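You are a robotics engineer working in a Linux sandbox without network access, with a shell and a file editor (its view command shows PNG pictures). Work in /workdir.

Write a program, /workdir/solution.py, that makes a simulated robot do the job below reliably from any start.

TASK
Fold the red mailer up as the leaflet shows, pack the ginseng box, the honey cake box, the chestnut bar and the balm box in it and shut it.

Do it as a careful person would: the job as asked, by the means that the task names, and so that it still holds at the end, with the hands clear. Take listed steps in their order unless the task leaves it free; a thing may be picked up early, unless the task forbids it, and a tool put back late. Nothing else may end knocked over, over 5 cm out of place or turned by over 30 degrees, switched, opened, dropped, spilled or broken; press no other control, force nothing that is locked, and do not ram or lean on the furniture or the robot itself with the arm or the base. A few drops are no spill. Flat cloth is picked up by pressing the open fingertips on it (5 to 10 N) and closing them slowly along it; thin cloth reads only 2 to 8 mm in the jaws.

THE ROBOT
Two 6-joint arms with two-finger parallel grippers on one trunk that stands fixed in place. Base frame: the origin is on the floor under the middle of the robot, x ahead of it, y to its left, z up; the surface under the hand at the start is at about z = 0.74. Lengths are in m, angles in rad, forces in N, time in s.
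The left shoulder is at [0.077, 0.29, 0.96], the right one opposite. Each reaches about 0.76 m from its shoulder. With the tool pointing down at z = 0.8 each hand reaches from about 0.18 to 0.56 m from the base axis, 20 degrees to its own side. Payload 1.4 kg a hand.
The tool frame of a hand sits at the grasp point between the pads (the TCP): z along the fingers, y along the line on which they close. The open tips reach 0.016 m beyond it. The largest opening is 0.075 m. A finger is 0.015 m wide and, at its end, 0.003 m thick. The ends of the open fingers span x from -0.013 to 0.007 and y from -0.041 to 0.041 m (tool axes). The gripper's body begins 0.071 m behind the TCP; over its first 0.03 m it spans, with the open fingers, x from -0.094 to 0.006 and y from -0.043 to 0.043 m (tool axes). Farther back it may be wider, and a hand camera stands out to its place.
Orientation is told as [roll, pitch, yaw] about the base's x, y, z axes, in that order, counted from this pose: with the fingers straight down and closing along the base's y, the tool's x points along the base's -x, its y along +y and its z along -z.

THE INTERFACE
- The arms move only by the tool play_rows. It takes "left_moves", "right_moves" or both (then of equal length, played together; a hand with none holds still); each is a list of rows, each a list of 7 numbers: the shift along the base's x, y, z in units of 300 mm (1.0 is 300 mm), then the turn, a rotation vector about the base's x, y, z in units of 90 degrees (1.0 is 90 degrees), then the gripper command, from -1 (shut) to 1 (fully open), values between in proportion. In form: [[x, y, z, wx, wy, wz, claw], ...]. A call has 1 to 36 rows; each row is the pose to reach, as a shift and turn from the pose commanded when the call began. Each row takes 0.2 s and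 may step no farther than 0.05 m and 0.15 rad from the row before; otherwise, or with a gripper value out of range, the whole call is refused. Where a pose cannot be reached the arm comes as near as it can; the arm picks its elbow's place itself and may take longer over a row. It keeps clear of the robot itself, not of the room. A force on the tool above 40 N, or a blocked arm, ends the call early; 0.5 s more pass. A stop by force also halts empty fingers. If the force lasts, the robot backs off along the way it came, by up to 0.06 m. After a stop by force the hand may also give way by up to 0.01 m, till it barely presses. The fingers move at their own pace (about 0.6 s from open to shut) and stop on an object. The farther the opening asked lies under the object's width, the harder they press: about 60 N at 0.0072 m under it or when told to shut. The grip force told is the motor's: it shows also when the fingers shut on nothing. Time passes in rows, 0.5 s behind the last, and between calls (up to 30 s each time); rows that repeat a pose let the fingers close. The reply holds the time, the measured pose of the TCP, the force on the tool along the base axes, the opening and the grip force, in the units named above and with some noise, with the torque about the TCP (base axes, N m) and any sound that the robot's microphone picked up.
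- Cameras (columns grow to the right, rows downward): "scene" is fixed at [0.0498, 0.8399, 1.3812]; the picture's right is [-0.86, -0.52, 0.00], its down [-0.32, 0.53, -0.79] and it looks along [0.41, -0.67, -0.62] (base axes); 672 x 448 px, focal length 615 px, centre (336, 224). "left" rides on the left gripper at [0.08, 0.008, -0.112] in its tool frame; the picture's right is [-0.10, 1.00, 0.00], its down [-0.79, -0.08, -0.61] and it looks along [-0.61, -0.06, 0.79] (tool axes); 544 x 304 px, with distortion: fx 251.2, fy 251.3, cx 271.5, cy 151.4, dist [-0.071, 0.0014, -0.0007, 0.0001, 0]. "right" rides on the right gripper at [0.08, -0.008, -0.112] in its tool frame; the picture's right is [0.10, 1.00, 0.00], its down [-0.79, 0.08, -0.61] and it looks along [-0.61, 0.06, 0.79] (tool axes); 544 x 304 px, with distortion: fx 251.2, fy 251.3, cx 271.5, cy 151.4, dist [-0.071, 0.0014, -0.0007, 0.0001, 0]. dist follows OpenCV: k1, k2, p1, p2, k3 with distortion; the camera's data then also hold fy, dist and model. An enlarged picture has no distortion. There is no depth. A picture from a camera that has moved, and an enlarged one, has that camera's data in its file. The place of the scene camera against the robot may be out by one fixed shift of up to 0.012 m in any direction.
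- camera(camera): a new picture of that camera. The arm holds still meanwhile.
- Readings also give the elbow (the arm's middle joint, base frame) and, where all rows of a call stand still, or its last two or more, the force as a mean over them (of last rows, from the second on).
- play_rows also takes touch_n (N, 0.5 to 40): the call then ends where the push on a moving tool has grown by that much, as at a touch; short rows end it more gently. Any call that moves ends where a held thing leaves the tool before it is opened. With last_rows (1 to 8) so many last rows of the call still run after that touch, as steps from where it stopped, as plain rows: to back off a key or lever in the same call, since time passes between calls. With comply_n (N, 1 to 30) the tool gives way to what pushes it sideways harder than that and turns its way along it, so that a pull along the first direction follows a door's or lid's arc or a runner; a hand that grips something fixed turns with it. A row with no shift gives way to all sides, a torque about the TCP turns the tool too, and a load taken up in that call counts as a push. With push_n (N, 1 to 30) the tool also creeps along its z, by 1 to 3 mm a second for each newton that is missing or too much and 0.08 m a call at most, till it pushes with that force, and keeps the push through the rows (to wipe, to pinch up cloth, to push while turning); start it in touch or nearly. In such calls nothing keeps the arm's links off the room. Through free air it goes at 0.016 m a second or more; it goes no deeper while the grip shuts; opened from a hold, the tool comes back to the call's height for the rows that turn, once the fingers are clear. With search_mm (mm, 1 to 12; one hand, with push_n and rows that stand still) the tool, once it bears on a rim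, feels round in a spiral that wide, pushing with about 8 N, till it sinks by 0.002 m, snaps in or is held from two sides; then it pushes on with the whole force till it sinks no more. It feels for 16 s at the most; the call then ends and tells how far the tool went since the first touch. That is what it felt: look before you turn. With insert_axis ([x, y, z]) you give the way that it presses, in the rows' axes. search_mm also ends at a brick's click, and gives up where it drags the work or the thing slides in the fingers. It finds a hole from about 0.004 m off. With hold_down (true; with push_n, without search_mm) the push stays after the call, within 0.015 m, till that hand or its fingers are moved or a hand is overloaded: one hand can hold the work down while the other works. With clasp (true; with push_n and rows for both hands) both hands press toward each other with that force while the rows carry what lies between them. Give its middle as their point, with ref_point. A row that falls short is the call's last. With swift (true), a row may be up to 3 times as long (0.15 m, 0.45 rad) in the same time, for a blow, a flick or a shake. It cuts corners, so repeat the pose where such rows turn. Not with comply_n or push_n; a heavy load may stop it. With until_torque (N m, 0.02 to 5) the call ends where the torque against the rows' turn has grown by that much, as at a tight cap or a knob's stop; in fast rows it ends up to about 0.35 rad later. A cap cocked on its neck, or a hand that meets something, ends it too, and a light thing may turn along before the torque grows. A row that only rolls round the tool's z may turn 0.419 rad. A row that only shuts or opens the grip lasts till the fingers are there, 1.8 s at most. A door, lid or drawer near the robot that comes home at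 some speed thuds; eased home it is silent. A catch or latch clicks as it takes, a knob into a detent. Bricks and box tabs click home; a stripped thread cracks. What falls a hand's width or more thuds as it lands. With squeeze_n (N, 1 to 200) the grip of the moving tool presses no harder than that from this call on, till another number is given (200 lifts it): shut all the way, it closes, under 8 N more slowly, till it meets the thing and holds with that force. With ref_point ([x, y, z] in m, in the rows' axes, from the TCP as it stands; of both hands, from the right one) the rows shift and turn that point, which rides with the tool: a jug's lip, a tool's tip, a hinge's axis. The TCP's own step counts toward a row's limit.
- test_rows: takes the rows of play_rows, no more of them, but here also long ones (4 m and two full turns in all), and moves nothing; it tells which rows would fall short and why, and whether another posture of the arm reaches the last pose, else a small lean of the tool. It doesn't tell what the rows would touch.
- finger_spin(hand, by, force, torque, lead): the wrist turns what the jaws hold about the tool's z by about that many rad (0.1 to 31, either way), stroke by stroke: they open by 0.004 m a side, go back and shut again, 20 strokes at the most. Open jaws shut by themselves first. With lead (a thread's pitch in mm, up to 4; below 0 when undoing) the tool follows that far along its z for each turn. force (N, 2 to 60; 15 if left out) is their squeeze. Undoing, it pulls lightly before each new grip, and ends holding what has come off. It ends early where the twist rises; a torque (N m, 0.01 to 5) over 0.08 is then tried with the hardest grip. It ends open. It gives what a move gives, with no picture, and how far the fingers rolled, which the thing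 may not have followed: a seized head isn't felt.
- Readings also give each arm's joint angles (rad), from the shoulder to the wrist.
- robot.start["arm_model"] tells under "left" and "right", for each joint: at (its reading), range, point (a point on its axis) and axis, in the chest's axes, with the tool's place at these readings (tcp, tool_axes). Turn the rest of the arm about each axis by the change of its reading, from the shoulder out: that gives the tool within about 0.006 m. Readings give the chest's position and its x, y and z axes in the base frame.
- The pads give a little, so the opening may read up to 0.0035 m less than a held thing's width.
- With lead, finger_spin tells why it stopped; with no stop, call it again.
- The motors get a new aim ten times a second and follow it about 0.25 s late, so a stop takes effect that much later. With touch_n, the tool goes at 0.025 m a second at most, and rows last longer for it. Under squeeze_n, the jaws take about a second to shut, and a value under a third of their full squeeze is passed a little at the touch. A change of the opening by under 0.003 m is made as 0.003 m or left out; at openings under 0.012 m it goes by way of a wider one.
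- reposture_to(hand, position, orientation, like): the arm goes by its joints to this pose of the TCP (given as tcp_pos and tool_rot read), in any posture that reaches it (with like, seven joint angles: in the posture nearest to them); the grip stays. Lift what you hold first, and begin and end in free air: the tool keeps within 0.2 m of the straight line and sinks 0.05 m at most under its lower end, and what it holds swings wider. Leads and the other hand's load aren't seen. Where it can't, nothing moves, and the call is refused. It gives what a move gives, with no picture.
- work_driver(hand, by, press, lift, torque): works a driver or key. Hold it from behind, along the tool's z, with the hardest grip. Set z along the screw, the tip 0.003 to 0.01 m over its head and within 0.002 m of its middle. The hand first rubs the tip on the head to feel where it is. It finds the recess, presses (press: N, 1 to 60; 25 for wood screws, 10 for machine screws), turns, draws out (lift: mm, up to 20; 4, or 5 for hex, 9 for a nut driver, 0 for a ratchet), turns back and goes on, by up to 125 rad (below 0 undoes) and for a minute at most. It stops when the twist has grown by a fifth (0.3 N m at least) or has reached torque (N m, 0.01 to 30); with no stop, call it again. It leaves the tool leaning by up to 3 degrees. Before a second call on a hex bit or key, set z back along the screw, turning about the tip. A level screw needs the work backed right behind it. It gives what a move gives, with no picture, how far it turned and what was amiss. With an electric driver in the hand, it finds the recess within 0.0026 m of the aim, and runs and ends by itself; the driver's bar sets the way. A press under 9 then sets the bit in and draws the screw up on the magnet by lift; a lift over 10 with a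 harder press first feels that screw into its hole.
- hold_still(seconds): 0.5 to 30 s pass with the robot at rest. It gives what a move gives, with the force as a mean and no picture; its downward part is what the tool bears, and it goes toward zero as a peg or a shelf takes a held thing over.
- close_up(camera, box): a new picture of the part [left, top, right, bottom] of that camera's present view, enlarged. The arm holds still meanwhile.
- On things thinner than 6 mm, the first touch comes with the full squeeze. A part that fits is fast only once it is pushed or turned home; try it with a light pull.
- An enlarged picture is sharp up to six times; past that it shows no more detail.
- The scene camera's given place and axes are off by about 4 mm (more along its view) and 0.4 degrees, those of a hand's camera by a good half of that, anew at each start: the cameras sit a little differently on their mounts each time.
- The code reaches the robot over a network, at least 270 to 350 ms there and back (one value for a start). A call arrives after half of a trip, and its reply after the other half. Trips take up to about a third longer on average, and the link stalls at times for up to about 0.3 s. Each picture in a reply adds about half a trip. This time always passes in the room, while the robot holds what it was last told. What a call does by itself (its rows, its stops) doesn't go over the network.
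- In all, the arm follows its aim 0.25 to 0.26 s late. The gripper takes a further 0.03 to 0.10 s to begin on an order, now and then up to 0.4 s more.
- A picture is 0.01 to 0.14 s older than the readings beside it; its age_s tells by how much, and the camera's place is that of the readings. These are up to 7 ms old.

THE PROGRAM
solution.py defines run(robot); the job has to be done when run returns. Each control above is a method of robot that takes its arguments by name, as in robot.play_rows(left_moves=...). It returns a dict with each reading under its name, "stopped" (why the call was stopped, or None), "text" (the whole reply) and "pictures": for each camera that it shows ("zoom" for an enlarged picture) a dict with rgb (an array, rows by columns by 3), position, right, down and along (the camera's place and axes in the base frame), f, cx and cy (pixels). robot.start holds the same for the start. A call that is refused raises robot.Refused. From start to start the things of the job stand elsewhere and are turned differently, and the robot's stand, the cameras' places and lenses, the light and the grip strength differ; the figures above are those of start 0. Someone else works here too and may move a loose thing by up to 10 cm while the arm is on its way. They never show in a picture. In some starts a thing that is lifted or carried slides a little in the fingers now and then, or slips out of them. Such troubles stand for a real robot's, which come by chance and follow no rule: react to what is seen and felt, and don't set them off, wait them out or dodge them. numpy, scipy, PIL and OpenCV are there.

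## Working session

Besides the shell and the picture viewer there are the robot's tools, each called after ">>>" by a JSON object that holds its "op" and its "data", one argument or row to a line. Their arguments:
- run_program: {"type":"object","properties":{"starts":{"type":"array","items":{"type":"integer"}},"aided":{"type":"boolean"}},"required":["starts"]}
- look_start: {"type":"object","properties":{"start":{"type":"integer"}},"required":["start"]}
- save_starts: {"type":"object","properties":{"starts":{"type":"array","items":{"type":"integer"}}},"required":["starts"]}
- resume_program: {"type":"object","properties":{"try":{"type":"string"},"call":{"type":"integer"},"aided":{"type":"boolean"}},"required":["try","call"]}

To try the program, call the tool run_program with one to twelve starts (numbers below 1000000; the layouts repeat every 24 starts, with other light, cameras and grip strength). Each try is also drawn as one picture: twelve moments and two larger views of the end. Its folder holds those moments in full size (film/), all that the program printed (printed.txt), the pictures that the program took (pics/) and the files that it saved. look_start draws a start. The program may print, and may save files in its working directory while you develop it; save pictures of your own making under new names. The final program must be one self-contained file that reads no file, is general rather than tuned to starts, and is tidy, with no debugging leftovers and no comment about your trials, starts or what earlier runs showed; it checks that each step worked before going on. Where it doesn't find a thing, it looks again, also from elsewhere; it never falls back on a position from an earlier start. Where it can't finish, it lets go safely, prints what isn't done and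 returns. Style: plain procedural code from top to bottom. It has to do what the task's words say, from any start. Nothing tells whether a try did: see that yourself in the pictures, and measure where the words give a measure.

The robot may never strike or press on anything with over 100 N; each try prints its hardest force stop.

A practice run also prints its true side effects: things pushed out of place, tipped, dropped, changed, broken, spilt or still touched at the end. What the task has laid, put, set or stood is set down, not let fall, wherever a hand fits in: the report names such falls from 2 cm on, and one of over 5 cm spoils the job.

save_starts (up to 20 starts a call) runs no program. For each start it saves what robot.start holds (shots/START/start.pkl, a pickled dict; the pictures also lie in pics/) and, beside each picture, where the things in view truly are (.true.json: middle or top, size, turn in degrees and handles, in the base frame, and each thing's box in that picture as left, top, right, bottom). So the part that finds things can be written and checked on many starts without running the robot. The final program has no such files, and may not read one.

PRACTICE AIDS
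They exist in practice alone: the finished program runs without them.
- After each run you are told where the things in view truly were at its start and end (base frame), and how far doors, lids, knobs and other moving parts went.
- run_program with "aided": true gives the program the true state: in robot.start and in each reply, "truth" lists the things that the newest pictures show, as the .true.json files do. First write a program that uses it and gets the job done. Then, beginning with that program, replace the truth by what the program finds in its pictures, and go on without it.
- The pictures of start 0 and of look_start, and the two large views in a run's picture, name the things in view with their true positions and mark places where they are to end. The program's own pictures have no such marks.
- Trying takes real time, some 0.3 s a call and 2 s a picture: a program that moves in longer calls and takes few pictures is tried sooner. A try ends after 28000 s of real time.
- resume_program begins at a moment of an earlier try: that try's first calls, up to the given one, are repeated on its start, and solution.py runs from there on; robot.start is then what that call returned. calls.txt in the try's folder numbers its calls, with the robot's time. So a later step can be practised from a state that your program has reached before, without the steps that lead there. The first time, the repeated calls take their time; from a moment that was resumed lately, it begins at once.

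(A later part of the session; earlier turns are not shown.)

```bash
cd /workdir; cat src/28_ready.py src/40_pack.py src/90_run.py
```

```text
# ---------------------------------------------------------------- getting to know the place

HIGH_LOOKS = (0.34, 0.16, 0), (0.41, 0.36, 0), (0.33, 0.52, 80), (0.24, 0.40, 0)
LOW_LOOKS = ((130, -40, 170, 0, 0, 0), (130, -15, 80, 0, 25, 0), (130, -68, 80, 21, 0, 90),
             (130, 20, 80, 40, 30, 92), (200, -40, 80, 48, 10, 0), (160, -60, 80, 22, 8, -70))


def high_pictures(looks, hands=HANDS):
    views = []
    for x, y, roll in looks:
        travel(**{hand: [(np.array([x, -SIDE[hand] * y, 0.96]), yawed(SIDE[hand] * roll) @ DOWN, 75)] for hand in hands})
        views += [picture(camera) for camera in hands + (('scene',) if y > 0.38 else ())]
    return views


def low_pictures(looks):
    """Pictures of the flat blank from postures like those in which the hands will work."""
    place, views = frame(), []
    set_frame(0.38, np.clip(place[1], -0.1, 0.03), -90)
    for u, v, z, *lean in looks:
        travel(**{hand: [at((SIDE[hand] * u, v, z), leaning(hand, *lean), 75)] for hand in HANDS})
        views += [picture(hand) for hand in HANDS]
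    set_frame(*place)
    return views


def survey():
    """Finds the blank, learns the errors of the arms and cameras from it, and finds the table and the items."""
    views = high_pictures(HIGH_LOOKS)
    if find_blank(views) < 0.4:
        views += high_pictures([(x - 0.05, y + 0.04, roll + 30) for x, y, roll in HIGH_LOOKS])
        if find_blank(views) < 0.3:
            raise Failed('the flat red mailer was not found')
    views += low_pictures(LOW_LOOKS)
    calibrate(views)
    find_table(views)
    shares = table_map(views)
    for name in SIZES:
        score, S.items[name] = spot_item(name, shares)
        if score < 0.2:
            search_for(name)


# ---------------------------------------------------------------- handling the items

def hand_for(name):
    return 'left' if S.items[name][1] > S.origin[1] else 'right'


def apart(one, other, period=360):
    """The difference between two angles, the short way round."""
    return (one - other + period / 2) % period - period / 2


def distance(one, other):
    """How far apart two places are."""
    return np.hypot(one[0] - other[0], one[1] - other[1])


def search_for(name):
    """Looks over the whole table for an item."""
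    views = high_pictures(HIGH_LOOKS[1:] + ((0.42, 0.3, -50),))
    score, place = spot_item(name, table_map(views))
    if score < 0.2:
        raise Failed(f'the {name} was not found')
    S.items[name] = place


def sight(name):
    """Finds an item's exact place from close by, from one side after another."""
    eyes = []
    for attempt in range(7):
        if attempt == 3:
            search_for(name)
        hand, (x, y, yaw), stances = hand_for(name), S.items[name], []
        for twist in range(0, 360, 30):
            for lean in (-12, 0, 14, 28):
                for tilt in (-15, 0, 15):
                    axes = over((x, y, yaw + twist), 0, lean, tilt)[1]
                    position = (x, y, TABLE + 0.018) - axes @ (-0.035, 0, 0.135)
                    eye = position + axes @ (0.08, 0, -0.112)
                    merit = (min(slack(hand, position, axes), 18) * 5 + min([0.13] + [np.linalg.norm(eye - seen) for seen in eyes]) * 500
                             - abs(apart(twist, 0, 180)) / 3 - abs(apart(yaw + twist, 180 + 20 * SIDE[hand])) / 10 - abs(lean) / 2 - abs(tilt))
                    stances.append((merit, position, axes, eye))
        _, position, axes, eye = max(stances, key=lambda stance: stance[0])
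        go(hand, (position, axes, 75), rest=1)
        view = picture(hand)
        score, rough = spot_item(name, table_map([view]))
        moved = score > 0.2 and distance(rough, S.items[name]) > 0.035
        step, place = fit_item(name, view, rough if score > 0.45 else S.items[name])
        dbg_item(name, score, step, place)
        agreed = score > 0.55 and distance(place, rough) < 0.01 and abs(apart(place[2], rough[2], 180)) < 12
        if score > 0.12 and step > (0.13 if agreed else 0.24) and distance(place, S.items[name]) < 0.035:
            S.items[name] = place
            return
        S.items[name], eyes = (rough, []) if moved else (S.items[name], eyes + [eye])
    raise Failed(f'the {name} was not seen clearly')


def footprint(name, place):
    """Points all over the underside of an item at a place."""
    length, width, _ = np.divide(SIZES[name], 2000)
    points = np.stack(np.meshgrid(np.linspace(-length, length, 7), np.linspace(-width, width, 3), [TABLE]), -1).reshape(-1, 3)
    return points @ yawed(place[2]).T + (*place[:2], 0)


def packing_grip(hand, place):
    """From which of its ends an item is best taken for packing, and the slack of that grip."""
    grips = [place + (0, 0, flip) for flip in (0, 180)]
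    slacks = [min(slack(hand, *over(grip, z, 28)) for z in (0, 70)) for grip in grips]
    best = np.argmax([min(free, 15) - abs(apart(grip[2], 180)) / 90 for grip, free in zip(grips, slacks)])
    return grips[best], slacks[best]


def take(name, place, lean, tilt=0, spare=22):
    """Grips an item by its long sides, low down; False, with the hand lifted and open again, if that failed."""
    hand, width = hand_for(name), SIZES[name][1]
    twisted = abs(apart(place[2], S.items[name][2], 180)) > 5
    gap = min(75, width + spare + 12 * twisted)
    arrived = go(hand, over(place, 70, lean, tilt, gap), over(place, 34, lean, tilt), rest=1)
    if arrived and touch_down(hand, depth=-8) < 12 + gap / 2 * abs(sin(tilt)):
        go(hand, by((0, 0, 2 if tilt else 4), hand))
        jaws(hand, 0, squeeze_n=15, rest=3)
        dbg('gripped', hand)
        if -6 < S.gap[hand] - width < 4 + 16 * twisted:
            return True
    release(hand, gap)
    return False


def release(hand, gap, height=70):
    go(hand, (S.pos[hand], S.rot[hand], gap), rest=2, squeeze_n=200)
    go(hand, by((0, 0, 25), hand), step=12)
    go(hand, by((0, 0, height - 25), hand))


def parking_plan(name, free):
    """Chooses a grip, and a place with room around it from which the item is easily packed."""
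    hand, start = hand_for(name), S.items[name]
    free = free.copy()
    for other in S.items.keys() - {name}:
        for point in footprint(other, S.items[other]):
            free = np.minimum(free, np.linalg.norm(GROUND - point, axis=-1) * 1000 - 22).astype(np.float32)
    grips = [(start + (0, 0, flip + twist), lean, tilt, abs(twist) / 2 + abs(tilt) / 2 + abs(lean - 14) / 14)
             for flip in (0, 180) for twist in (0, -25, 25, -40, 40) for lean in (-14, 0, 14, 28, 38, 46) for tilt in (0, -12, 12)]
    grips.sort(key=lambda grip: grip[3] - 2 * min(10, *(slack(hand, *over(grip[0], z, *grip[1:3])) for z in (0, 70))))
    in_reach = (SIDE[hand] * (GROUND[..., 1] - S.origin[1]) < 0) & (np.hypot(GROUND[..., 0] - 0.06, np.abs(GROUND[..., 1]) - 0.3) < 0.53)
    cells, goals = GROUND[::3, ::3][(in_reach & (free > 12))[::3, ::3]], []
    for turned in range(-75, 76, 15):
        spaces = sample(free, as_cells(footprint(name, (0, 0, start[2] + turned)) + cells[:, None])).min(1)
        costs = np.linalg.norm(cells[:, :2] - start[:2], axis=1) * 100 + abs(turned) / 15 - spaces.clip(None, 14) * 3
        goals += [(cost, (*cell[:2], turned)) for cost, cell in zip(costs, cells)]
    for place, lean, tilt, _ in grips[:4]:
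        for _, (x, y, turned) in sorted(goals)[:900]:
            goal = np.array([x, y, place[2] + turned])
            if (packing_grip(hand, np.array([x, y, start[2] + turned]))[1] > 16
                    and min(slack(hand, *over(stop, 15, lean, tilt)) for stop in (goal, (goal + place) / 2)) > 6):
                return place, goal, lean, tilt
    raise Failed(f'there is no room for the {name}')


def set_aside(name, free):
    """Moves an item till it lies where there is room (free, in mm for each cell of the table) and the hand can take it."""
    for attempt in range(5):
        sight(name)
        hand, start = hand_for(name), S.items[name]
        if sample(free, as_cells(footprint(name, start))).min() > 2 and packing_grip(hand, start)[1] > 5:
            return
        place, goal, lean, tilt = parking_plan(name, free)
        dbg_plan(name, place, goal, lean, tilt)
        if take(name, place, lean, tilt, spare=22 - 10 * (attempt % 2)):
            level = tip(hand)[2]
            if go(hand, *[over(stop, level + up, lean, tilt) for stop, up in ((place, 24), (goal, 24), (goal, 6))], step=30, carrying=True):
                touch_down(hand, 2.5, depth=level - 12)
            S.items[name] = np.array([*(S.pos[hand] + TIP * S.rot[hand][:, 2])[:2], start[2] + goal[2] - place[2]])
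            release(hand, S.gap[hand] + 20 if S.gap[hand] > 20 else 75)
    raise Failed(f'the {name} could not be moved aside')


# ---------------------------------------------------------------- making room and laying the blank straight

CENTRE = np.array([0, 0.055, 0])      # the middle of the flat blank's area


def clear_place(place, margin, nearest=0, folds=None):
    """The place closest to a given one, and no nearer to the robot than a limit, where the mailer keeps off the furniture."""
    rim = np.vstack([RIMS[name][::3] @ axes.T + shift for name, (axes, shift) in panel_poses(folds or {}).items()])
    rim = rim @ yawed(place[2]).T / 1000 + (*place[:2], TABLE)
    shifts = np.array([(x, y, 0) for x in np.arange(0, -0.12, -0.005) for y in np.arange(0, -0.2, -0.005) if x == 0 or place[0] + x >= nearest])
    return place + shifts[(np.minimum(room(rim + shifts[:, None]).min(1), margin) * 10 - np.linalg.norm(shifts, axis=1)).argmax()]


def way_to(goal):
    """The places through which the flat blank is slid."""
    ends = [np.array([*(yawed(yaw) @ CENTRE + (x, y, 0))[:2], yaw]) for x, y, yaw in (frame(), goal)]
    ends[0][2] = goal[2] + apart(ends[0][2], goal[2])
    count = int(max(distance(*ends) / 0.03, abs(ends[1][2] - ends[0][2]) / 8)) + 2
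    return [clear_place(stop - yawed(stop[2]) @ CENTRE, 0.015) for stop in np.linspace(*ends, count)[1:]]


def choose_places():
    """Where the mailer is to be for each part of the job, so that it stays on the table and within the arms' range."""
    near = S.table[0]
    prising, walls = max(0.42, near + 0.155) if near < 0.3 else max(0.4, near + 0.088), max(0.378, near + 0.07)
    S.places = {'prising': clear_place(np.array([prising, -0.02, -102]), 0.022, prising - 0.022 * (near < 0.24)),
                'walls': clear_place(np.array([walls, -0.02, -100]), 0.012, walls, {'back': 25}), 'ears': (max(0.366, near + 0.05), -0.01, -86),
                'sides': (max(0.376, near + 0.085), -0.01, -88), 'lid': (max(0.372, near + 0.078), 0.01, -94)}


def free_space(areas):
    """For each cell of the table, its distance (mm) from the table's edges and from polygons around the mailer's places."""
    free = on_table(GROUND, 0.008) & (room(GROUND) > 0.035)
    for place, polygons in areas:
        free &= ~covered(GROUND, 0, place, polygons)
    return cv2.distanceTransform(free.astype(np.uint8), cv2.DIST_L2, 5) * CELL * 1000


def make_room():
    """Moves aside the items that lie in the way of the blank or of the hands that fold it."""
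    flat = [*outlines({}).values(), rectangle(120, 340)]
    areas = [(place, flat) for place in (frame(), *way_to(S.places['prising']), S.places['walls'])]
    areas += [(S.places['walls'], [rectangle(255, 235) + (127, 117)])]
    areas += [(S.places[part], [rectangle(580, 100) - (0, 40), rectangle(500, 270)]) for part in ('ears', 'sides')]
    free = free_space(areas)
    for name in sorted(SIZES, key=lambda name: -abs(S.items[name][1])):
        if sample(free, as_cells(footprint(name, S.items[name]))).min() < 22:
            set_aside(name, free)


def slide_blank(way):
    """Slides the flat blank through some places, under the fingertips of both hands."""
    spots = np.array([(u, v, 0) for u in range(-220, 221, 20) for v in range(-100, 281, 20)])
    spots = spots[covered(world(spots[:, None] + np.c_[rectangle(36, 36), np.zeros(4)])).all(1)]
    tracks = np.array([spots @ yawed(yaw).T / 1000 + (x, y, 0) for x, y, yaw in (frame(), *way)])

    def above(hand, point, z):
        return over((*point[:2], 180 + 25 * SIDE[hand]), z, 10, 0, 0)

    checks = (0, 90), (0, 0), (len(way) // 2, 0), (-1, 0), (-1, 50)
    slacks = [np.min([[slack(hand, *above(hand, point, z)) for point in tracks[i]] for i, z in checks], 0) for hand in HANDS]
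    spacing = (tracks[:, :, None, 1] - tracks[:, None, :, 1]).min(0) * 1000
    inland = (tracks[..., 0].min(0) - S.table[0]) * 1000
    merit = np.minimum(np.minimum(slacks[0], inland)[:, None], np.minimum(np.minimum(slacks[1], inland), spacing - 195)).clip(None, 25)
    merit += np.linalg.norm(spots[:, None] - spots, axis=-1) / 20
    chosen = dict(zip(HANDS, np.unravel_index(merit.argmax(), merit.shape)))
    dbg_plan('slide', spots[chosen['left']], spots[chosen['right']], merit.max(), len(way))
    travel(**{hand: [above(hand, tracks[0, i], z) for z in (90, 16)] for hand, i in chosen.items()})
    level = {hand: touch_down(hand) - 2 for hand in HANDS}
    press = dict(step=8, push_n=7, insert_axis=[0, 0, -1])
    move(**{hand: [above(hand, point, level[hand]) for point in tracks[[0, 0, *range(len(tracks))], i]] for hand, i in chosen.items()}, **press)
    dbg('dragged', *HANDS)
    move(**{hand: [by(lag(hand) * (1, 1, 0), hand)] for hand in HANDS}, **press)
    dbg('more', *HANDS)
    lift_off(*HANDS, height=60)
    for hand in HANDS:
        aim_here(hand)
    set_frame(*way[-1])


def lay_straight():
    """Brings the flat blank to the place where its folding begins."""
    goal = S.places['prising']
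    for leeway in (1, 1, 1, 1, 1.5, 1.5, 2, 2):
        match(high_pictures(HIGH_LOOKS[:1]) + [picture('scene')], ())
        dbg_look('blank')
        if max(distance(frame(), goal) / 0.016, abs(apart(frame()[2], goal[2])) / 4, (goal[0] - frame()[0]) / 0.008) < leeway:
            calibrate(low_pictures(LOW_LOOKS[1:4]), (0.004, 0.004, 1))
            return
        slide_blank([place for place in way_to(goal) if abs(apart(place[2], frame()[2])) < 50])
    raise Failed('the blank could not be laid straight')


# ---------------------------------------------------------------- packing

# The items lie side by side across the base: u where each is lowered, u where it is left, and the tilt that clears the side wall.
SLOTS = {'honey cake box': (-14, -14, 0), 'ginseng box': (-69, -64, 13), 'balm box': (40, 32, 0), 'chestnut bar': (75, 68, -14)}


def stand_by(hand):
    """The waypoint beside the mailer from which a hand watches it."""
    return at((SIDE[hand] * 235, -20, 170), leaning(hand, 25, 0, 90), 75)


def is_inside(name, hand):
    """Looks down into the mailer for an item."""
    travel(**{hand: [at((SIDE[hand] * 60, -20, 140), leaning(hand, 0, 0, 90), 75)]})
    shares = table_map([picture(hand)], 0.021)
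    inside = (np.abs(local(GROUND)[..., :2]) < (98, 62)).all(-1)
    area = shares[name][inside].sum() * (CELL * 1000) ** 2 / np.prod(SIZES[name][:2])
    dbg_plan('inside', name, area, *[shares[other][inside].sum() * 16 / np.prod(SIZES[other][:2]) for other in SLOTS])
    return area > 0.1


def put_in(name, hand, place, highest):
    """Carries a gripped item to its slot and sets it down there, or takes it back if it comes to rest too high."""
    lowered, final, tilt = SLOTS[name]

    def inside(u, z, v=5, tilt=tilt):
        return at((u, v, z), turn(S.axes @ (0, np.radians(tilt), 0)) @ leaning(hand, 0, 28, 0))

    def carry(*path, step=35):
        return go(hand, *path, step=step, carrying=True) and S.gap[hand] > 25

    way = over(place, 30, 28), inside(SIDE[hand] * 205, 34, -30, 0), inside(SIDE[hand] * 175, 95, -32, 0), inside(lowered, 95, -25)
    if carry(*way, inside(lowered, 85)) and carry(inside(lowered, 40), step=20):
        dbg('carried', hand)
        level = touch_down(hand, depth=2)
        dbg('floor', hand)
        if level < highest:
            go(hand, inside(lowered, level + 2), inside(final, level + 1, tilt=tilt * 0.7), step=3, rest=1)
            jaws(hand, S.gap[hand] + 5, rest=2, squeeze_n=200)
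            go(hand, inside(final, level + 22, tilt=tilt * 0.7), step=8)
            go(hand, inside(final, 110, -10, tilt * 0.7))
            return
    if S.gap[hand] > 25 and carry(by((0, 0, max(0, 95 - tip(hand)[2])), hand), *way[2::-1]):
        touch_down(hand, 2.5, depth=-4)
    dbg('lost', hand)
    S.items[name] = np.array([*world(tip(hand))[:2], place[2]])
    release(hand, S.gap[hand] + 8, max(40, 110 - tip(hand)[2]))


def pack(name):
    for attempt in range(4):
        look('lid', 'left wing', 'right wing')
        set_aside(name, free_space([(frame(), [rectangle(330, 220)])]))
        hand = hand_for(name)
        place = packing_grip(hand, S.items[name])[0]
        if take(name, place, 28, spare=22 - 10 * (attempt % 2)):
            put_in(name, hand, place, 24 + 5 * attempt)
        packed = (np.abs(tip(hand)[:2]) < (130, 90)).all() and is_inside(name, hand)
        dbg_items()
        travel(**{hand: [stand_by(hand)]})
        if packed:
            del S.items[name]
            return
    raise Failed(f'the {name} could not be packed')


def pack_all():
    travel(**{hand: [by((0, -20, 45), hand), stand_by(hand)] for hand in HANDS})
    for name in SLOTS:
        pack(name)


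# ---------------------------------------------------------------- the job

def get_ready():
    survey()
    choose_places()
    make_room()
    lay_straight()


def withdraw():
    """Opens the hands and takes them up and out to the sides."""
    S.pressing = {}
    move(**{hand: [(S.pos[hand], S.rot[hand], max(S.gap[hand], 20) + 8 if S.gap[hand] < 65 else 75)] for hand in HANDS}, rest=2, squeeze_n=200)
    move(**{hand: [(S.pos[hand] * (1, 1, 0) + max(S.pos[hand][2], 0.92) * UP, None, None)] for hand in HANDS}, step=20)
    move(**{hand: [(np.array([0.3, -0.36 * SIDE[hand], 0.98]), DOWN, 75)] for hand in HANDS})


def start(robot):
    S.robot = robot
    note(robot.start)
    for hand in HANDS:
        S.sent[hand], S.aim[hand] = S.read[hand], (S.pos[hand], S.rot[hand], S.gap[hand])


STEPS = (('laying the blank straight', get_ready), ('raising the front and back walls', raise_walls), ('folding the ears in', fold_ears),
         ('folding and locking the side walls', fold_sides), ('packing the items', pack_all),
         ('folding the wings and the tuck flap', fold_wings_and_flap), ('shutting the lid', shut))


def run(robot):
    start(robot)
    for number, (_, step) in enumerate(STEPS):
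        try:
            step()
        except (Failed, robot.Refused) as trouble:
            print(f'Stopped: {trouble}. Not done:', ', '.join(name for name, _ in STEPS[number:]))
            break
    else:
        print('The mailer is folded, packed and shut.')
    withdraw()
```

```bash
cd /workdir; cat dev/harness.py; echo ------; cat dev/which.py; echo ------; cat dev/mock.py; echo -----; cat tmp/g.sh; cat tmp/sub.py; ls runs | tail -5
```

```text
# ---------------- dev harness
import pickle,builtins,time
np.set_printoptions(precision=1,suppress=True,linewidth=200)
_LOG=open('log.txt','w')
def print(*a): builtins.print(*a,file=_LOG);_LOG.flush()
S.truth={};S.n=0
_note=note
def note(r):
    for t in r.get('truth',[]): S.truth[t['name']]=t
    if r.get('stopped') and 'changed by as much' not in r['stopped']: print('   !!',r['stopped'][:140])
    for l in r.get('text','').split('\n'):
        if 'out of reach' in l or any(w in l.lower() for w in('sound','heard','click','microph')): print('   !!',l.replace('out of reach, approached as far as the arm can: ','OOR ')[:140])
    return _note(r)
S.T=np.zeros(3);S.Tc=np.zeros(2)
def to_cal(x,y,yaw): return np.r_[S.Tc+yawed(S.T[2])[:2,:2]@((x,y)-S.Tc)+S.T[:2],yaw+S.T[2]]
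def true_place(): m=S.truth['red mailer'];return to_cal(*m['centre'][:2],m['yaw'])
def true_frame(): set_frame(*true_place())
def tie():
    m=S.truth['red mailer'];S.Tc=np.array(m['centre'][:2]);S.T=frame()-(*S.Tc,m['yaw']);print('tie',S.T*(1e3,1e3,1),*[np.degrees(S.errors[h][:6]) for h in HANDS])
def now(n): return 0 if mocked() else S.truth['red mailer '+n]['now']
def ang():
    t={x['name']:x for x in S.reply.get('truth',[])};m=S.truth['red mailer']
    return ' '.join(f"{''.join(w[0] for w in n.split()[2:])}={x['now']:.0f}" for n,x in sorted(t.items()) if 'now' in x and abs(x['now'])>0.9)+f" |M{np.round(local(np.r_[true_place()[:2],m['centre'][2]]),0)} {true_place()[2]-frame()[2]:.0f}"+(f" tilt{m['tilt']}" if m['tilt'] else '')
def dbg(tag,*hs):
    if tag in('gripped','carried','floor') and not mocked():
        n=min(SIZES,key=lambda n:np.linalg.norm(np.r_[item_place(n)[:2],S.truth[n]['centre'][2]]-world(tip(hs[0]))));tag+=f" {n[:4]}{np.round((np.r_[item_place(n)[:2],S.truth[n]['centre'][2]]-world(tip(hs[0])))@yawed(item_place(n)[2])*1e3)}t{S.truth[n]['tilt']}"
    print(f"{tag} #{0 if mocked() else S.robot.n}",' '.join(f"{h[0]}{np.round(tip(h))} lag{np.round(lag(h))} F{np.round(S.axes.T@S.force[h],1)}"+(f" o{S.gap[h]:.1f}" if S.gap[h]>1 else '')+(f" g{S.reply[h+'_finger_force']:.0f} T{S.reply[h+'_torque'][0]:.2f}" if S.gap[h]>1 and S.reply.get(h+'_finger_force',0)>3 else '') for h in hs).replace('. ',' ').replace('.]',']').replace('  ',' '),ang())
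def proj(c,P):
    d=np.asarray(P,float)-c['position'];z=d@c['along'];return c['cx']+c['f']*(d@c['right'])/z,c['cy']+c['f']*(d@c['down'])/z
def keep(tag,r,key):
    for t in r.get('truth',[]): S.truth[t['name']]=t
    S.reply=dict(S.reply,truth=r.get('truth',[]))
    S.n+=1;pic=r['pictures'][key]
    if replaying(): return pic
    pickle.dump(dict(tag=tag,pic=pic,p=dict(S.pos),R=dict(S.rot),o=dict(S.gap),truth=dict(S.truth)),open(f'k{S.n:03d}_{tag}.pkl','wb'))
    return pic
def snap(tag,point=None,w=0.55,cam='scene'):
    if mocked(): return
    if point is None or cam!='scene' or not hasattr(S,'scene'):
        pic=keep(tag,S.robot.camera(camera=cam),cam)
        if cam=='scene': S.scene=pic
        return
    P=world(point);u,v=proj(S.scene,P);s=w*S.scene['f']/np.linalg.norm(P-S.scene['position'])
    keep(tag,S.robot.close_up(camera='scene',box=[int(x) for x in(max(0,u-s/2),max(0,v-s/3),min(672,u+s/2),min(448,v+s/3))]),'zoom')
def picture(camera):
    r=S.robot.camera(camera=camera);pic=r['pictures'][camera]
    for t in r.get('truth',[]): S.truth[t['name']]=t
    S.n+=1;v=as_view(camera,pic)
    if camera=='scene': S.scene=pic
    if not replaying(): pickle.dump(dict(tag='%d'%S.robot.n,view={k:x for k,x in v.items() if k not in('red','clear','small')},pos=dict(S.pos),rot=dict(S.rot),pic=pic,errors=S.errors,frame=frame(),folds=dict(S.folds),truth=dict(S.truth),place=true_place(),gap=dict(S.gap)),open(f'v{S.robot.n:03d}_{camera}.pkl','wb'))
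    return v
LONG={'outer':'outer wall','top':'wall top','inner':'inner wall','front':'front wall','back':'back wall','wing':'lid wing','flap':'tuck flap'}
def tname(n): return 'red mailer '+' '.join(n.split()[:-1]+[LONG.get(n.split()[-1],n.split()[-1])])
_look=look
def look(*loose):
    if mocked(): S.folds={**{n:0 for n in loose},**S.folds};return
    q=_look(*loose);dbg_look('look %.2f'%q,*loose);return q
def dbg_look(tag,*loose):
    if mocked(): return
    e=(frame()-true_place())*(1e3,1e3,1);e[2]=apart(e[2],0)
    print(f'{tag} #{S.robot.n} t{S.reply.get("t",0):.0f} err',e,' '.join(f"{n}={S.folds[n]:.0f}/{S.truth.get(tname(n),{}).get('now',-99):.0f}" for n in loose),'LOOK OFF' if np.hypot(*e[:2])>6 or abs(e[2])>2.5 else '')
def item_place(name): t=S.truth[name];return to_cal(*t['centre'][:2],t['yaw'])
def dbg_item(name,score,step,place):
    if mocked(): return
    t=item_place(name);print(f'sight #{S.robot.n} {name[:4]} {score:.2f} {step:.2f} at',place*(1e3,1e3,1),'err',np.r_[(place-t)[:2]@yawed(t[2])[:2,:2]*1e3,apart(place[2],t[2],180)],f"z{S.truth[name]['centre'][2]*1e3-740:.0f} tilt{S.truth[name]['tilt']}")
def dbg_plan(*a): print('plan',*[np.round(x*(1e3,1e3,1)) if isinstance(x,np.ndarray) and x.dtype==float else round(x,2) if isinstance(x,float) else x for x in a])
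def dbg_items():
    if mocked(): return
    print('   items',' '.join(f"{n[:4]}{np.round(local(np.r_[item_place(n)[:2],S.truth[n]['centre'][2]]))} y{(item_place(n)[2]-frame()[2])%180-90:.0f} t{S.truth[n]['tilt']}" for n in SLOTS))
def mocked(): return type(S.robot).__name__=='Mock'
import glob,os,json
class Proxy:
    """records replies; on a resumed try serves the recorded ones first"""
    def __init__(s,robot,n=0):
        s.r=robot;s.Refused=robot.Refused;s.old=[];s.start=robot.start;s.f=open('rec.pkl','wb');s.i=open('rec.idx','w');s.n=n
        if robot.start.get('t',0)>0.05 and not n:
            key=s.key(robot.start);best=None
            for d in sorted(glob.glob('/workdir/runs/*/rec.idx'),reverse=True)[:150]:
                for n,l in enumerate(open(d)):
                    k=json.loads(l)
                    if n and abs(k[0]-key[0])<0.6 and len(k)==len(key):
                        e=np.abs(np.subtract(k,key)[1:]).max()+.001*abs(k[0]-key[0])
                        if best is None or e<best[0]-1e-9: best=e,d,n
            assert best[0]<.002,best
            f=open(best[1][:-3]+'pkl','rb');recs=[pickle.load(f) for _ in range(best[2]+1)]
            builtins.print('resumed',best,file=_LOG);s.start=recs[0][1];s.old=recs[1:]
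        s.put('start',s.start)
    def key(s,r): return [r.get('t',0)]+[float(x) for h in HANDS for x in r.get(h+'_tcp_pos',[])]
    def put(s,name,r):
        pickle.dump((name,r),s.f);s.f.flush();s.i.write(json.dumps(s.key(r))+'\n');s.i.flush()
    def __getattr__(s,name):
        def call(**k):
            if s.old:
                n,r=s.old.pop(0)
                if n!=name: builtins.print('REPLAY MISMATCH',s.n,n,name,file=_LOG)
            else: r=getattr(s.r,name)(**k)
            s.n+=1;s.put(name,r);return r
        return call
_start=start
def start(robot): _start(robot if type(robot).__name__=='Mock' else Proxy(robot))
def replaying(): return not mocked() and len(S.robot.old)>0
_print=print
def print(*a):
    if not (S.robot is not None and replaying()): _print(*a)

_survey=survey
def survey():
    _survey()
    if mocked(): return
    tie();print('layout',which(),'table',np.array(S.table)*1e3,'easel',np.array(S.easel)*1e3,*[n[:4]+str(np.round((S.items[n]-item_place(n))[:2]*1e3)) for n in SIZES if n in S.truth])
_calibrate=calibrate
def calibrate(views,*a):
    f=_calibrate(views,*a)
    if a: dbg_look('recal');tie()
    return f
def stepper(name,f):
    def g():
        f();dbg('== '+f.__name__+' t%.0f'%S.reply.get('t',0))
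        if not mocked() and not replaying(): pickle.dump({k:v for k,v in vars(S).items() if k[0]!='_' and k not in('robot','reply')},open(f'state_{S.robot.n}.pkl','wb'))
    return name,g
STEPS=[stepper(*s) for s in STEPS]
def load_state(robot,run,n):
    for k,v in pickle.load(open(f'/workdir/runs/{run}/state_{n}.pkl','rb')).items(): setattr(S,k,v)
    if type(robot).__name__=='Mock':
        S.robot=robot
        for h in HANDS: robot.p[h],robot.R[h]=S.sent[h]
        note(robot.rep())
    else: S.robot=Proxy(robot,n);note(robot.start)
------
LAY={0: (0.444, -0.078, 23), 1: (0.386, -0.005, -101), 2: (0.298, -0.003, -77), 3: (0.404, 0.015, -120), 4: (0.437, 0.072, -101), 5: (0.389, 0.006, -77), 6: (0.454, -0.11, -108), 7: (0.368, 0.07, -109), 8: (0.316, 0.038, -99), 9: (0.415, -0.005, -101), 10: (0.379, -0.14, -61), 11: (0.357, 0.045, -99), 12: (0.324, -0.07, -90), 13: (0.409, -0.024, -96), 14: (0.371, -0.005, -87), 15: (0.431, -0.093, -108), 16: (0.4, -0.083, -106), 17: (0.433, 0.107, -122), 18: (0.317, -0.143, -85), 19: (0.399, 0.034, -106), 20: (0.408, 0.043, -106), 21: (0.476, -0.199, -114), 22: (0.392, -0.242, -74), 23: (0.379, -0.133, -90)}
def which():
    m=S.truth['red mailer'];return min(LAY,key=lambda s:np.hypot(LAY[s][0]-m['centre'][0],LAY[s][1]-m['centre'][1])+abs(LAY[s][2]-m['yaw'])*0.003)
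------
"""dry run: python3 dev/mock.py x y yaw  -> reach margins / arm gaps of solution.py per dbg tag"""
import sys,os,numpy as np
os.chdir('/workdir/tmp')
G={};exec(open('/workdir/solution.py').read(),G);K={'np':np};exec(open('/workdir/dev/kin.py').read(),K);exec(open('/workdir/dev/coll.py').read(),K)
from scipy.spatial.transform import Rotation as Rot
DOWN=np.diag([-1.,1,-1])
HP=np.array([(x,y,z) for x in(-94,6) for y in(-43,43) for z in(-55,-101)]+[(x,y,z) for x in(73,97) for y in(-20,20) for z in(-130,-106)]+[(0,-40,16),(0,40,16)])/1e3
class Mock:
    mock=1;hold={}
    class Refused(Exception): pass
    def __init__(s,x,y,yaw):
        s.p={'left':np.array([.31,.2,.97]),'right':np.array([.34,-.2,.95])};s.R={h:DOWN for h in s.p};s.o={h:.075 for h in s.p};s.t=0;s.m=(x,y,yaw);s.w={};s.start=s.rep()
    def rep(s,stop=None):
        r={'t':round(s.t),'stopped':stop,'text':'','truth':[dict(name='red mailer',centre=[*s.m[:2],.741],yaw=s.m[2],tilt=0)]}
        for h in s.p: r.update({h+'_tcp_pos':s.p[h],h+'_tool_rot':Rot.from_matrix(s.R[h]@DOWN.T).as_euler('xyz'),h+'_ft_force':np.zeros(3),h+'_opening':s.o[h],h+'_torque':np.zeros(3)})
        return r
    def rec(s,k,v,info=''):
        if k not in s.w or v<s.w[k][0]: s.w[k]=(v,info)
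    def check(s):
        C={}
        for h in s.p:
            q,_,sp=K['ik'](h,s.p[h],s.R[h]);L=K['LIM'];m=np.minimum(q-L[:,0],L[:,1]-q);s.rec(h[0]+'near',516.2-sp*1e3-180);m[2]=1
            s.rec(h[0]+'J',np.degrees(m.min()),f'j{m.argmin()+1}');s.rec(h[0]+'reach',sp*1e3);C[h]=K['caps'](h,s.p[h],s.R[h])
            if G['S'].table:
                for i,r in ((2,.055),(3,.04)): s.rec('room',(G['room'](np.array(C[h][i])).min()-r)*1e3,h[0]+str(i))
                s.rec('room',G['room'](s.p[h]+HP@s.R[h].T).min()*1e3,h[0]+'hand')
            for i,r in ((2,.066),(3,.044),(4,.04),(5,.018)):
                for P in C[h][i]: s.rec('slab',(np.hypot(max(P[0]-.161,0),max(P[2]-.876,0))-r)*1e3,h[0]+str(i))
        r=[.06,.075,.072,.046,.04,.018,.012]
        for i in range(7):
            for j in range(7): s.rec('arms',(K["segd"](*C["left"][i],*C["right"][j])-r[i]-r[j]+(.03 if max(i,j)<2 else -.022 if 5 in(i,j) else 0))*1e3,f'{i}{j}')
    def play_rows(s,touch_n=None,**k):
        b={h:(s.p[h],s.R[h]) for h in s.p};hs=[h for h in s.p if h+'_moves' in k];s.t+=.85
        for i in range(len(k[hs[0]+'_moves'])):
            s.t+=.2
            for h in hs:
                p0,R0=s.p[h],s.R[h]
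                w=np.array(k[h+'_moves'][i]);s.p[h]=b[h][0]+w[:3]*.3;s.R[h]=Rot.from_rotvec(w[3:6]*np.pi/2).as_matrix()@b[h][1];s.o[h]=max((w[6]+1)*.0375,s.hold.get(h,.0025))
                assert np.linalg.norm(s.p[h]-p0)<.05 and Rot.from_matrix(s.R[h]@R0.T).magnitude()<.149
            s.check()
            T={h:G['true_pose'](h,s.p[h],s.R[h]) for h in hs} if touch_n else 0
            if touch_n and any((T[h][0]+.016*T[h][1][:,2])[2]-abs(T[h][1][2,1])*s.o[h]/2<.743 for h in hs): return s.rep('changed by as much')
            if touch_n and k.get('none'): pass
        if 'left_moves' in k or 1: G['S'].clicks+=1
        return s.rep()
    def hold_still(s,seconds): s.t+=seconds;return s.rep()
def dbg(tag,*h):
    R=G['S'].robot;lim=dict(lJ=6,rJ=6,lreach=12,rreach=12,lnear=-99,rnear=-99,slab=10,arms=22,room=10)
    bad=' '.join(f'{k}={v:.0f}{"("+i+")" if i else ""}' for k,(v,i) in R.w.items() if v<lim[k] or 'all' in sys.argv)
    if bad and tag!='survey': print(f'  {tag}: {bad}')
    R.w={}
import pickle,time
L=pickle.load(open('/workdir/dev/layouts.pkl','rb'));S=G['S']
G['dbg']=dbg;G['print']=lambda *a:print(' ',*a) if str(a[0]).startswith(('Stop','plan')) and (a[0]!='plan' or 'plan' in sys.argv) else None
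OFF=[float(a[4:]) for a in sys.argv if a.startswith('off=')] or [0]
def survey():
    for h in G['HANDS']: S.errors[h][3]=np.radians(OFF[0]);S.aim[h]=(*G['true_pose'](h,*S.sent[h]),75)
    S.table,S.easel,S.items,S.folds=lay['table'],lay['easel'],{n:p.copy() for n,p in lay['items'].items()},{};G['set_frame'](*lay['blank']);G['high_pictures'](G['HIGH_LOOKS']);G['low_pictures'](G['LOW_LOOKS']);dbg('survey')
_take=G['take'];_jaws=G['jaws']
def take(name,*a,**k):
    Mock.hold={G['hand_for'](name):G['SIZES'][name][1]/1e3};return _take(name,*a,**k)
_pf=G['pinch_front'];_pr=G['prise_up_front']
def free(f):
    def g(*a): Mock.hold={};return f(*a)
    return g
G.update(survey=survey,picture=lambda c:None,calibrate=lambda *a:None,match=lambda *a:None,table_map=lambda *a:None,take=take,pinch_front=free(_pf),prise_up_front=free(_pr),
  spot_item=lambda n,s:(1,S.items[n]),fit_item=lambda n,v,p:(1,p),is_inside=lambda n,h:G['travel'](**{h:[G['at']((G['SIDE'][h]*60,-20,140),G['leaning'](h,0,0,90),75)]}) or 1)
for i in [int(a) for a in sys.argv[1:] if a.isdigit() and __name__=='__main__']:
    lay=L[i];t0=time.time();S.table=None;S.pressing={};R=Mock(*lay['blank']);print('layout',i);G['run'](R);dbg('end');print('  time',round(R.t),'cpu',round(time.time()-t0),*[np.round(np.multiply(S.places[k],(1e3,1e3,1))) for k in('prising','walls')])
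-----
#!/bin/bash
# tmp/g.sh run 'starts' 'regex' [keep-angles regex] [width]: compact log lines
cd /workdir; for s in $2; do grep -E "$3" runs/$1*_start$s/log.txt | python3 -c "
import sys,re
keep=re.compile('^(${4:-.*})=')
for l in sys.stdin:
    w=[x for x in l.split() if not(re.match(r'^[a-z]{1,3}=-?\d+$',x) and not keep.match(x)) and not re.match(r'^(T-?\d|g\d+$)',x)]
    print('$s',' '.join(w).replace('[ ','[').replace('.]',']').replace('. ',' ')[:${5:-190}])"; done
def sub(p,*pairs):
    p='/workdir/'+p;s=open(p).read()
    for a,b in pairs:
        assert s.count(a)==1,(p,a,s.count(a));s=s.replace(a,b)
    open(p,'w').write(s)
def swap(p,start,end,new):
    "replace from start up to (not including) end"
    p='/workdir/'+p;s=open(p).read();a=s.index(start);b=s.index(end,a+1) if end else len(s);open(p,'w').write(s[:a]+new+s[b:])
058_start2
058_start22
058_start3
058_start5
058_start6
```

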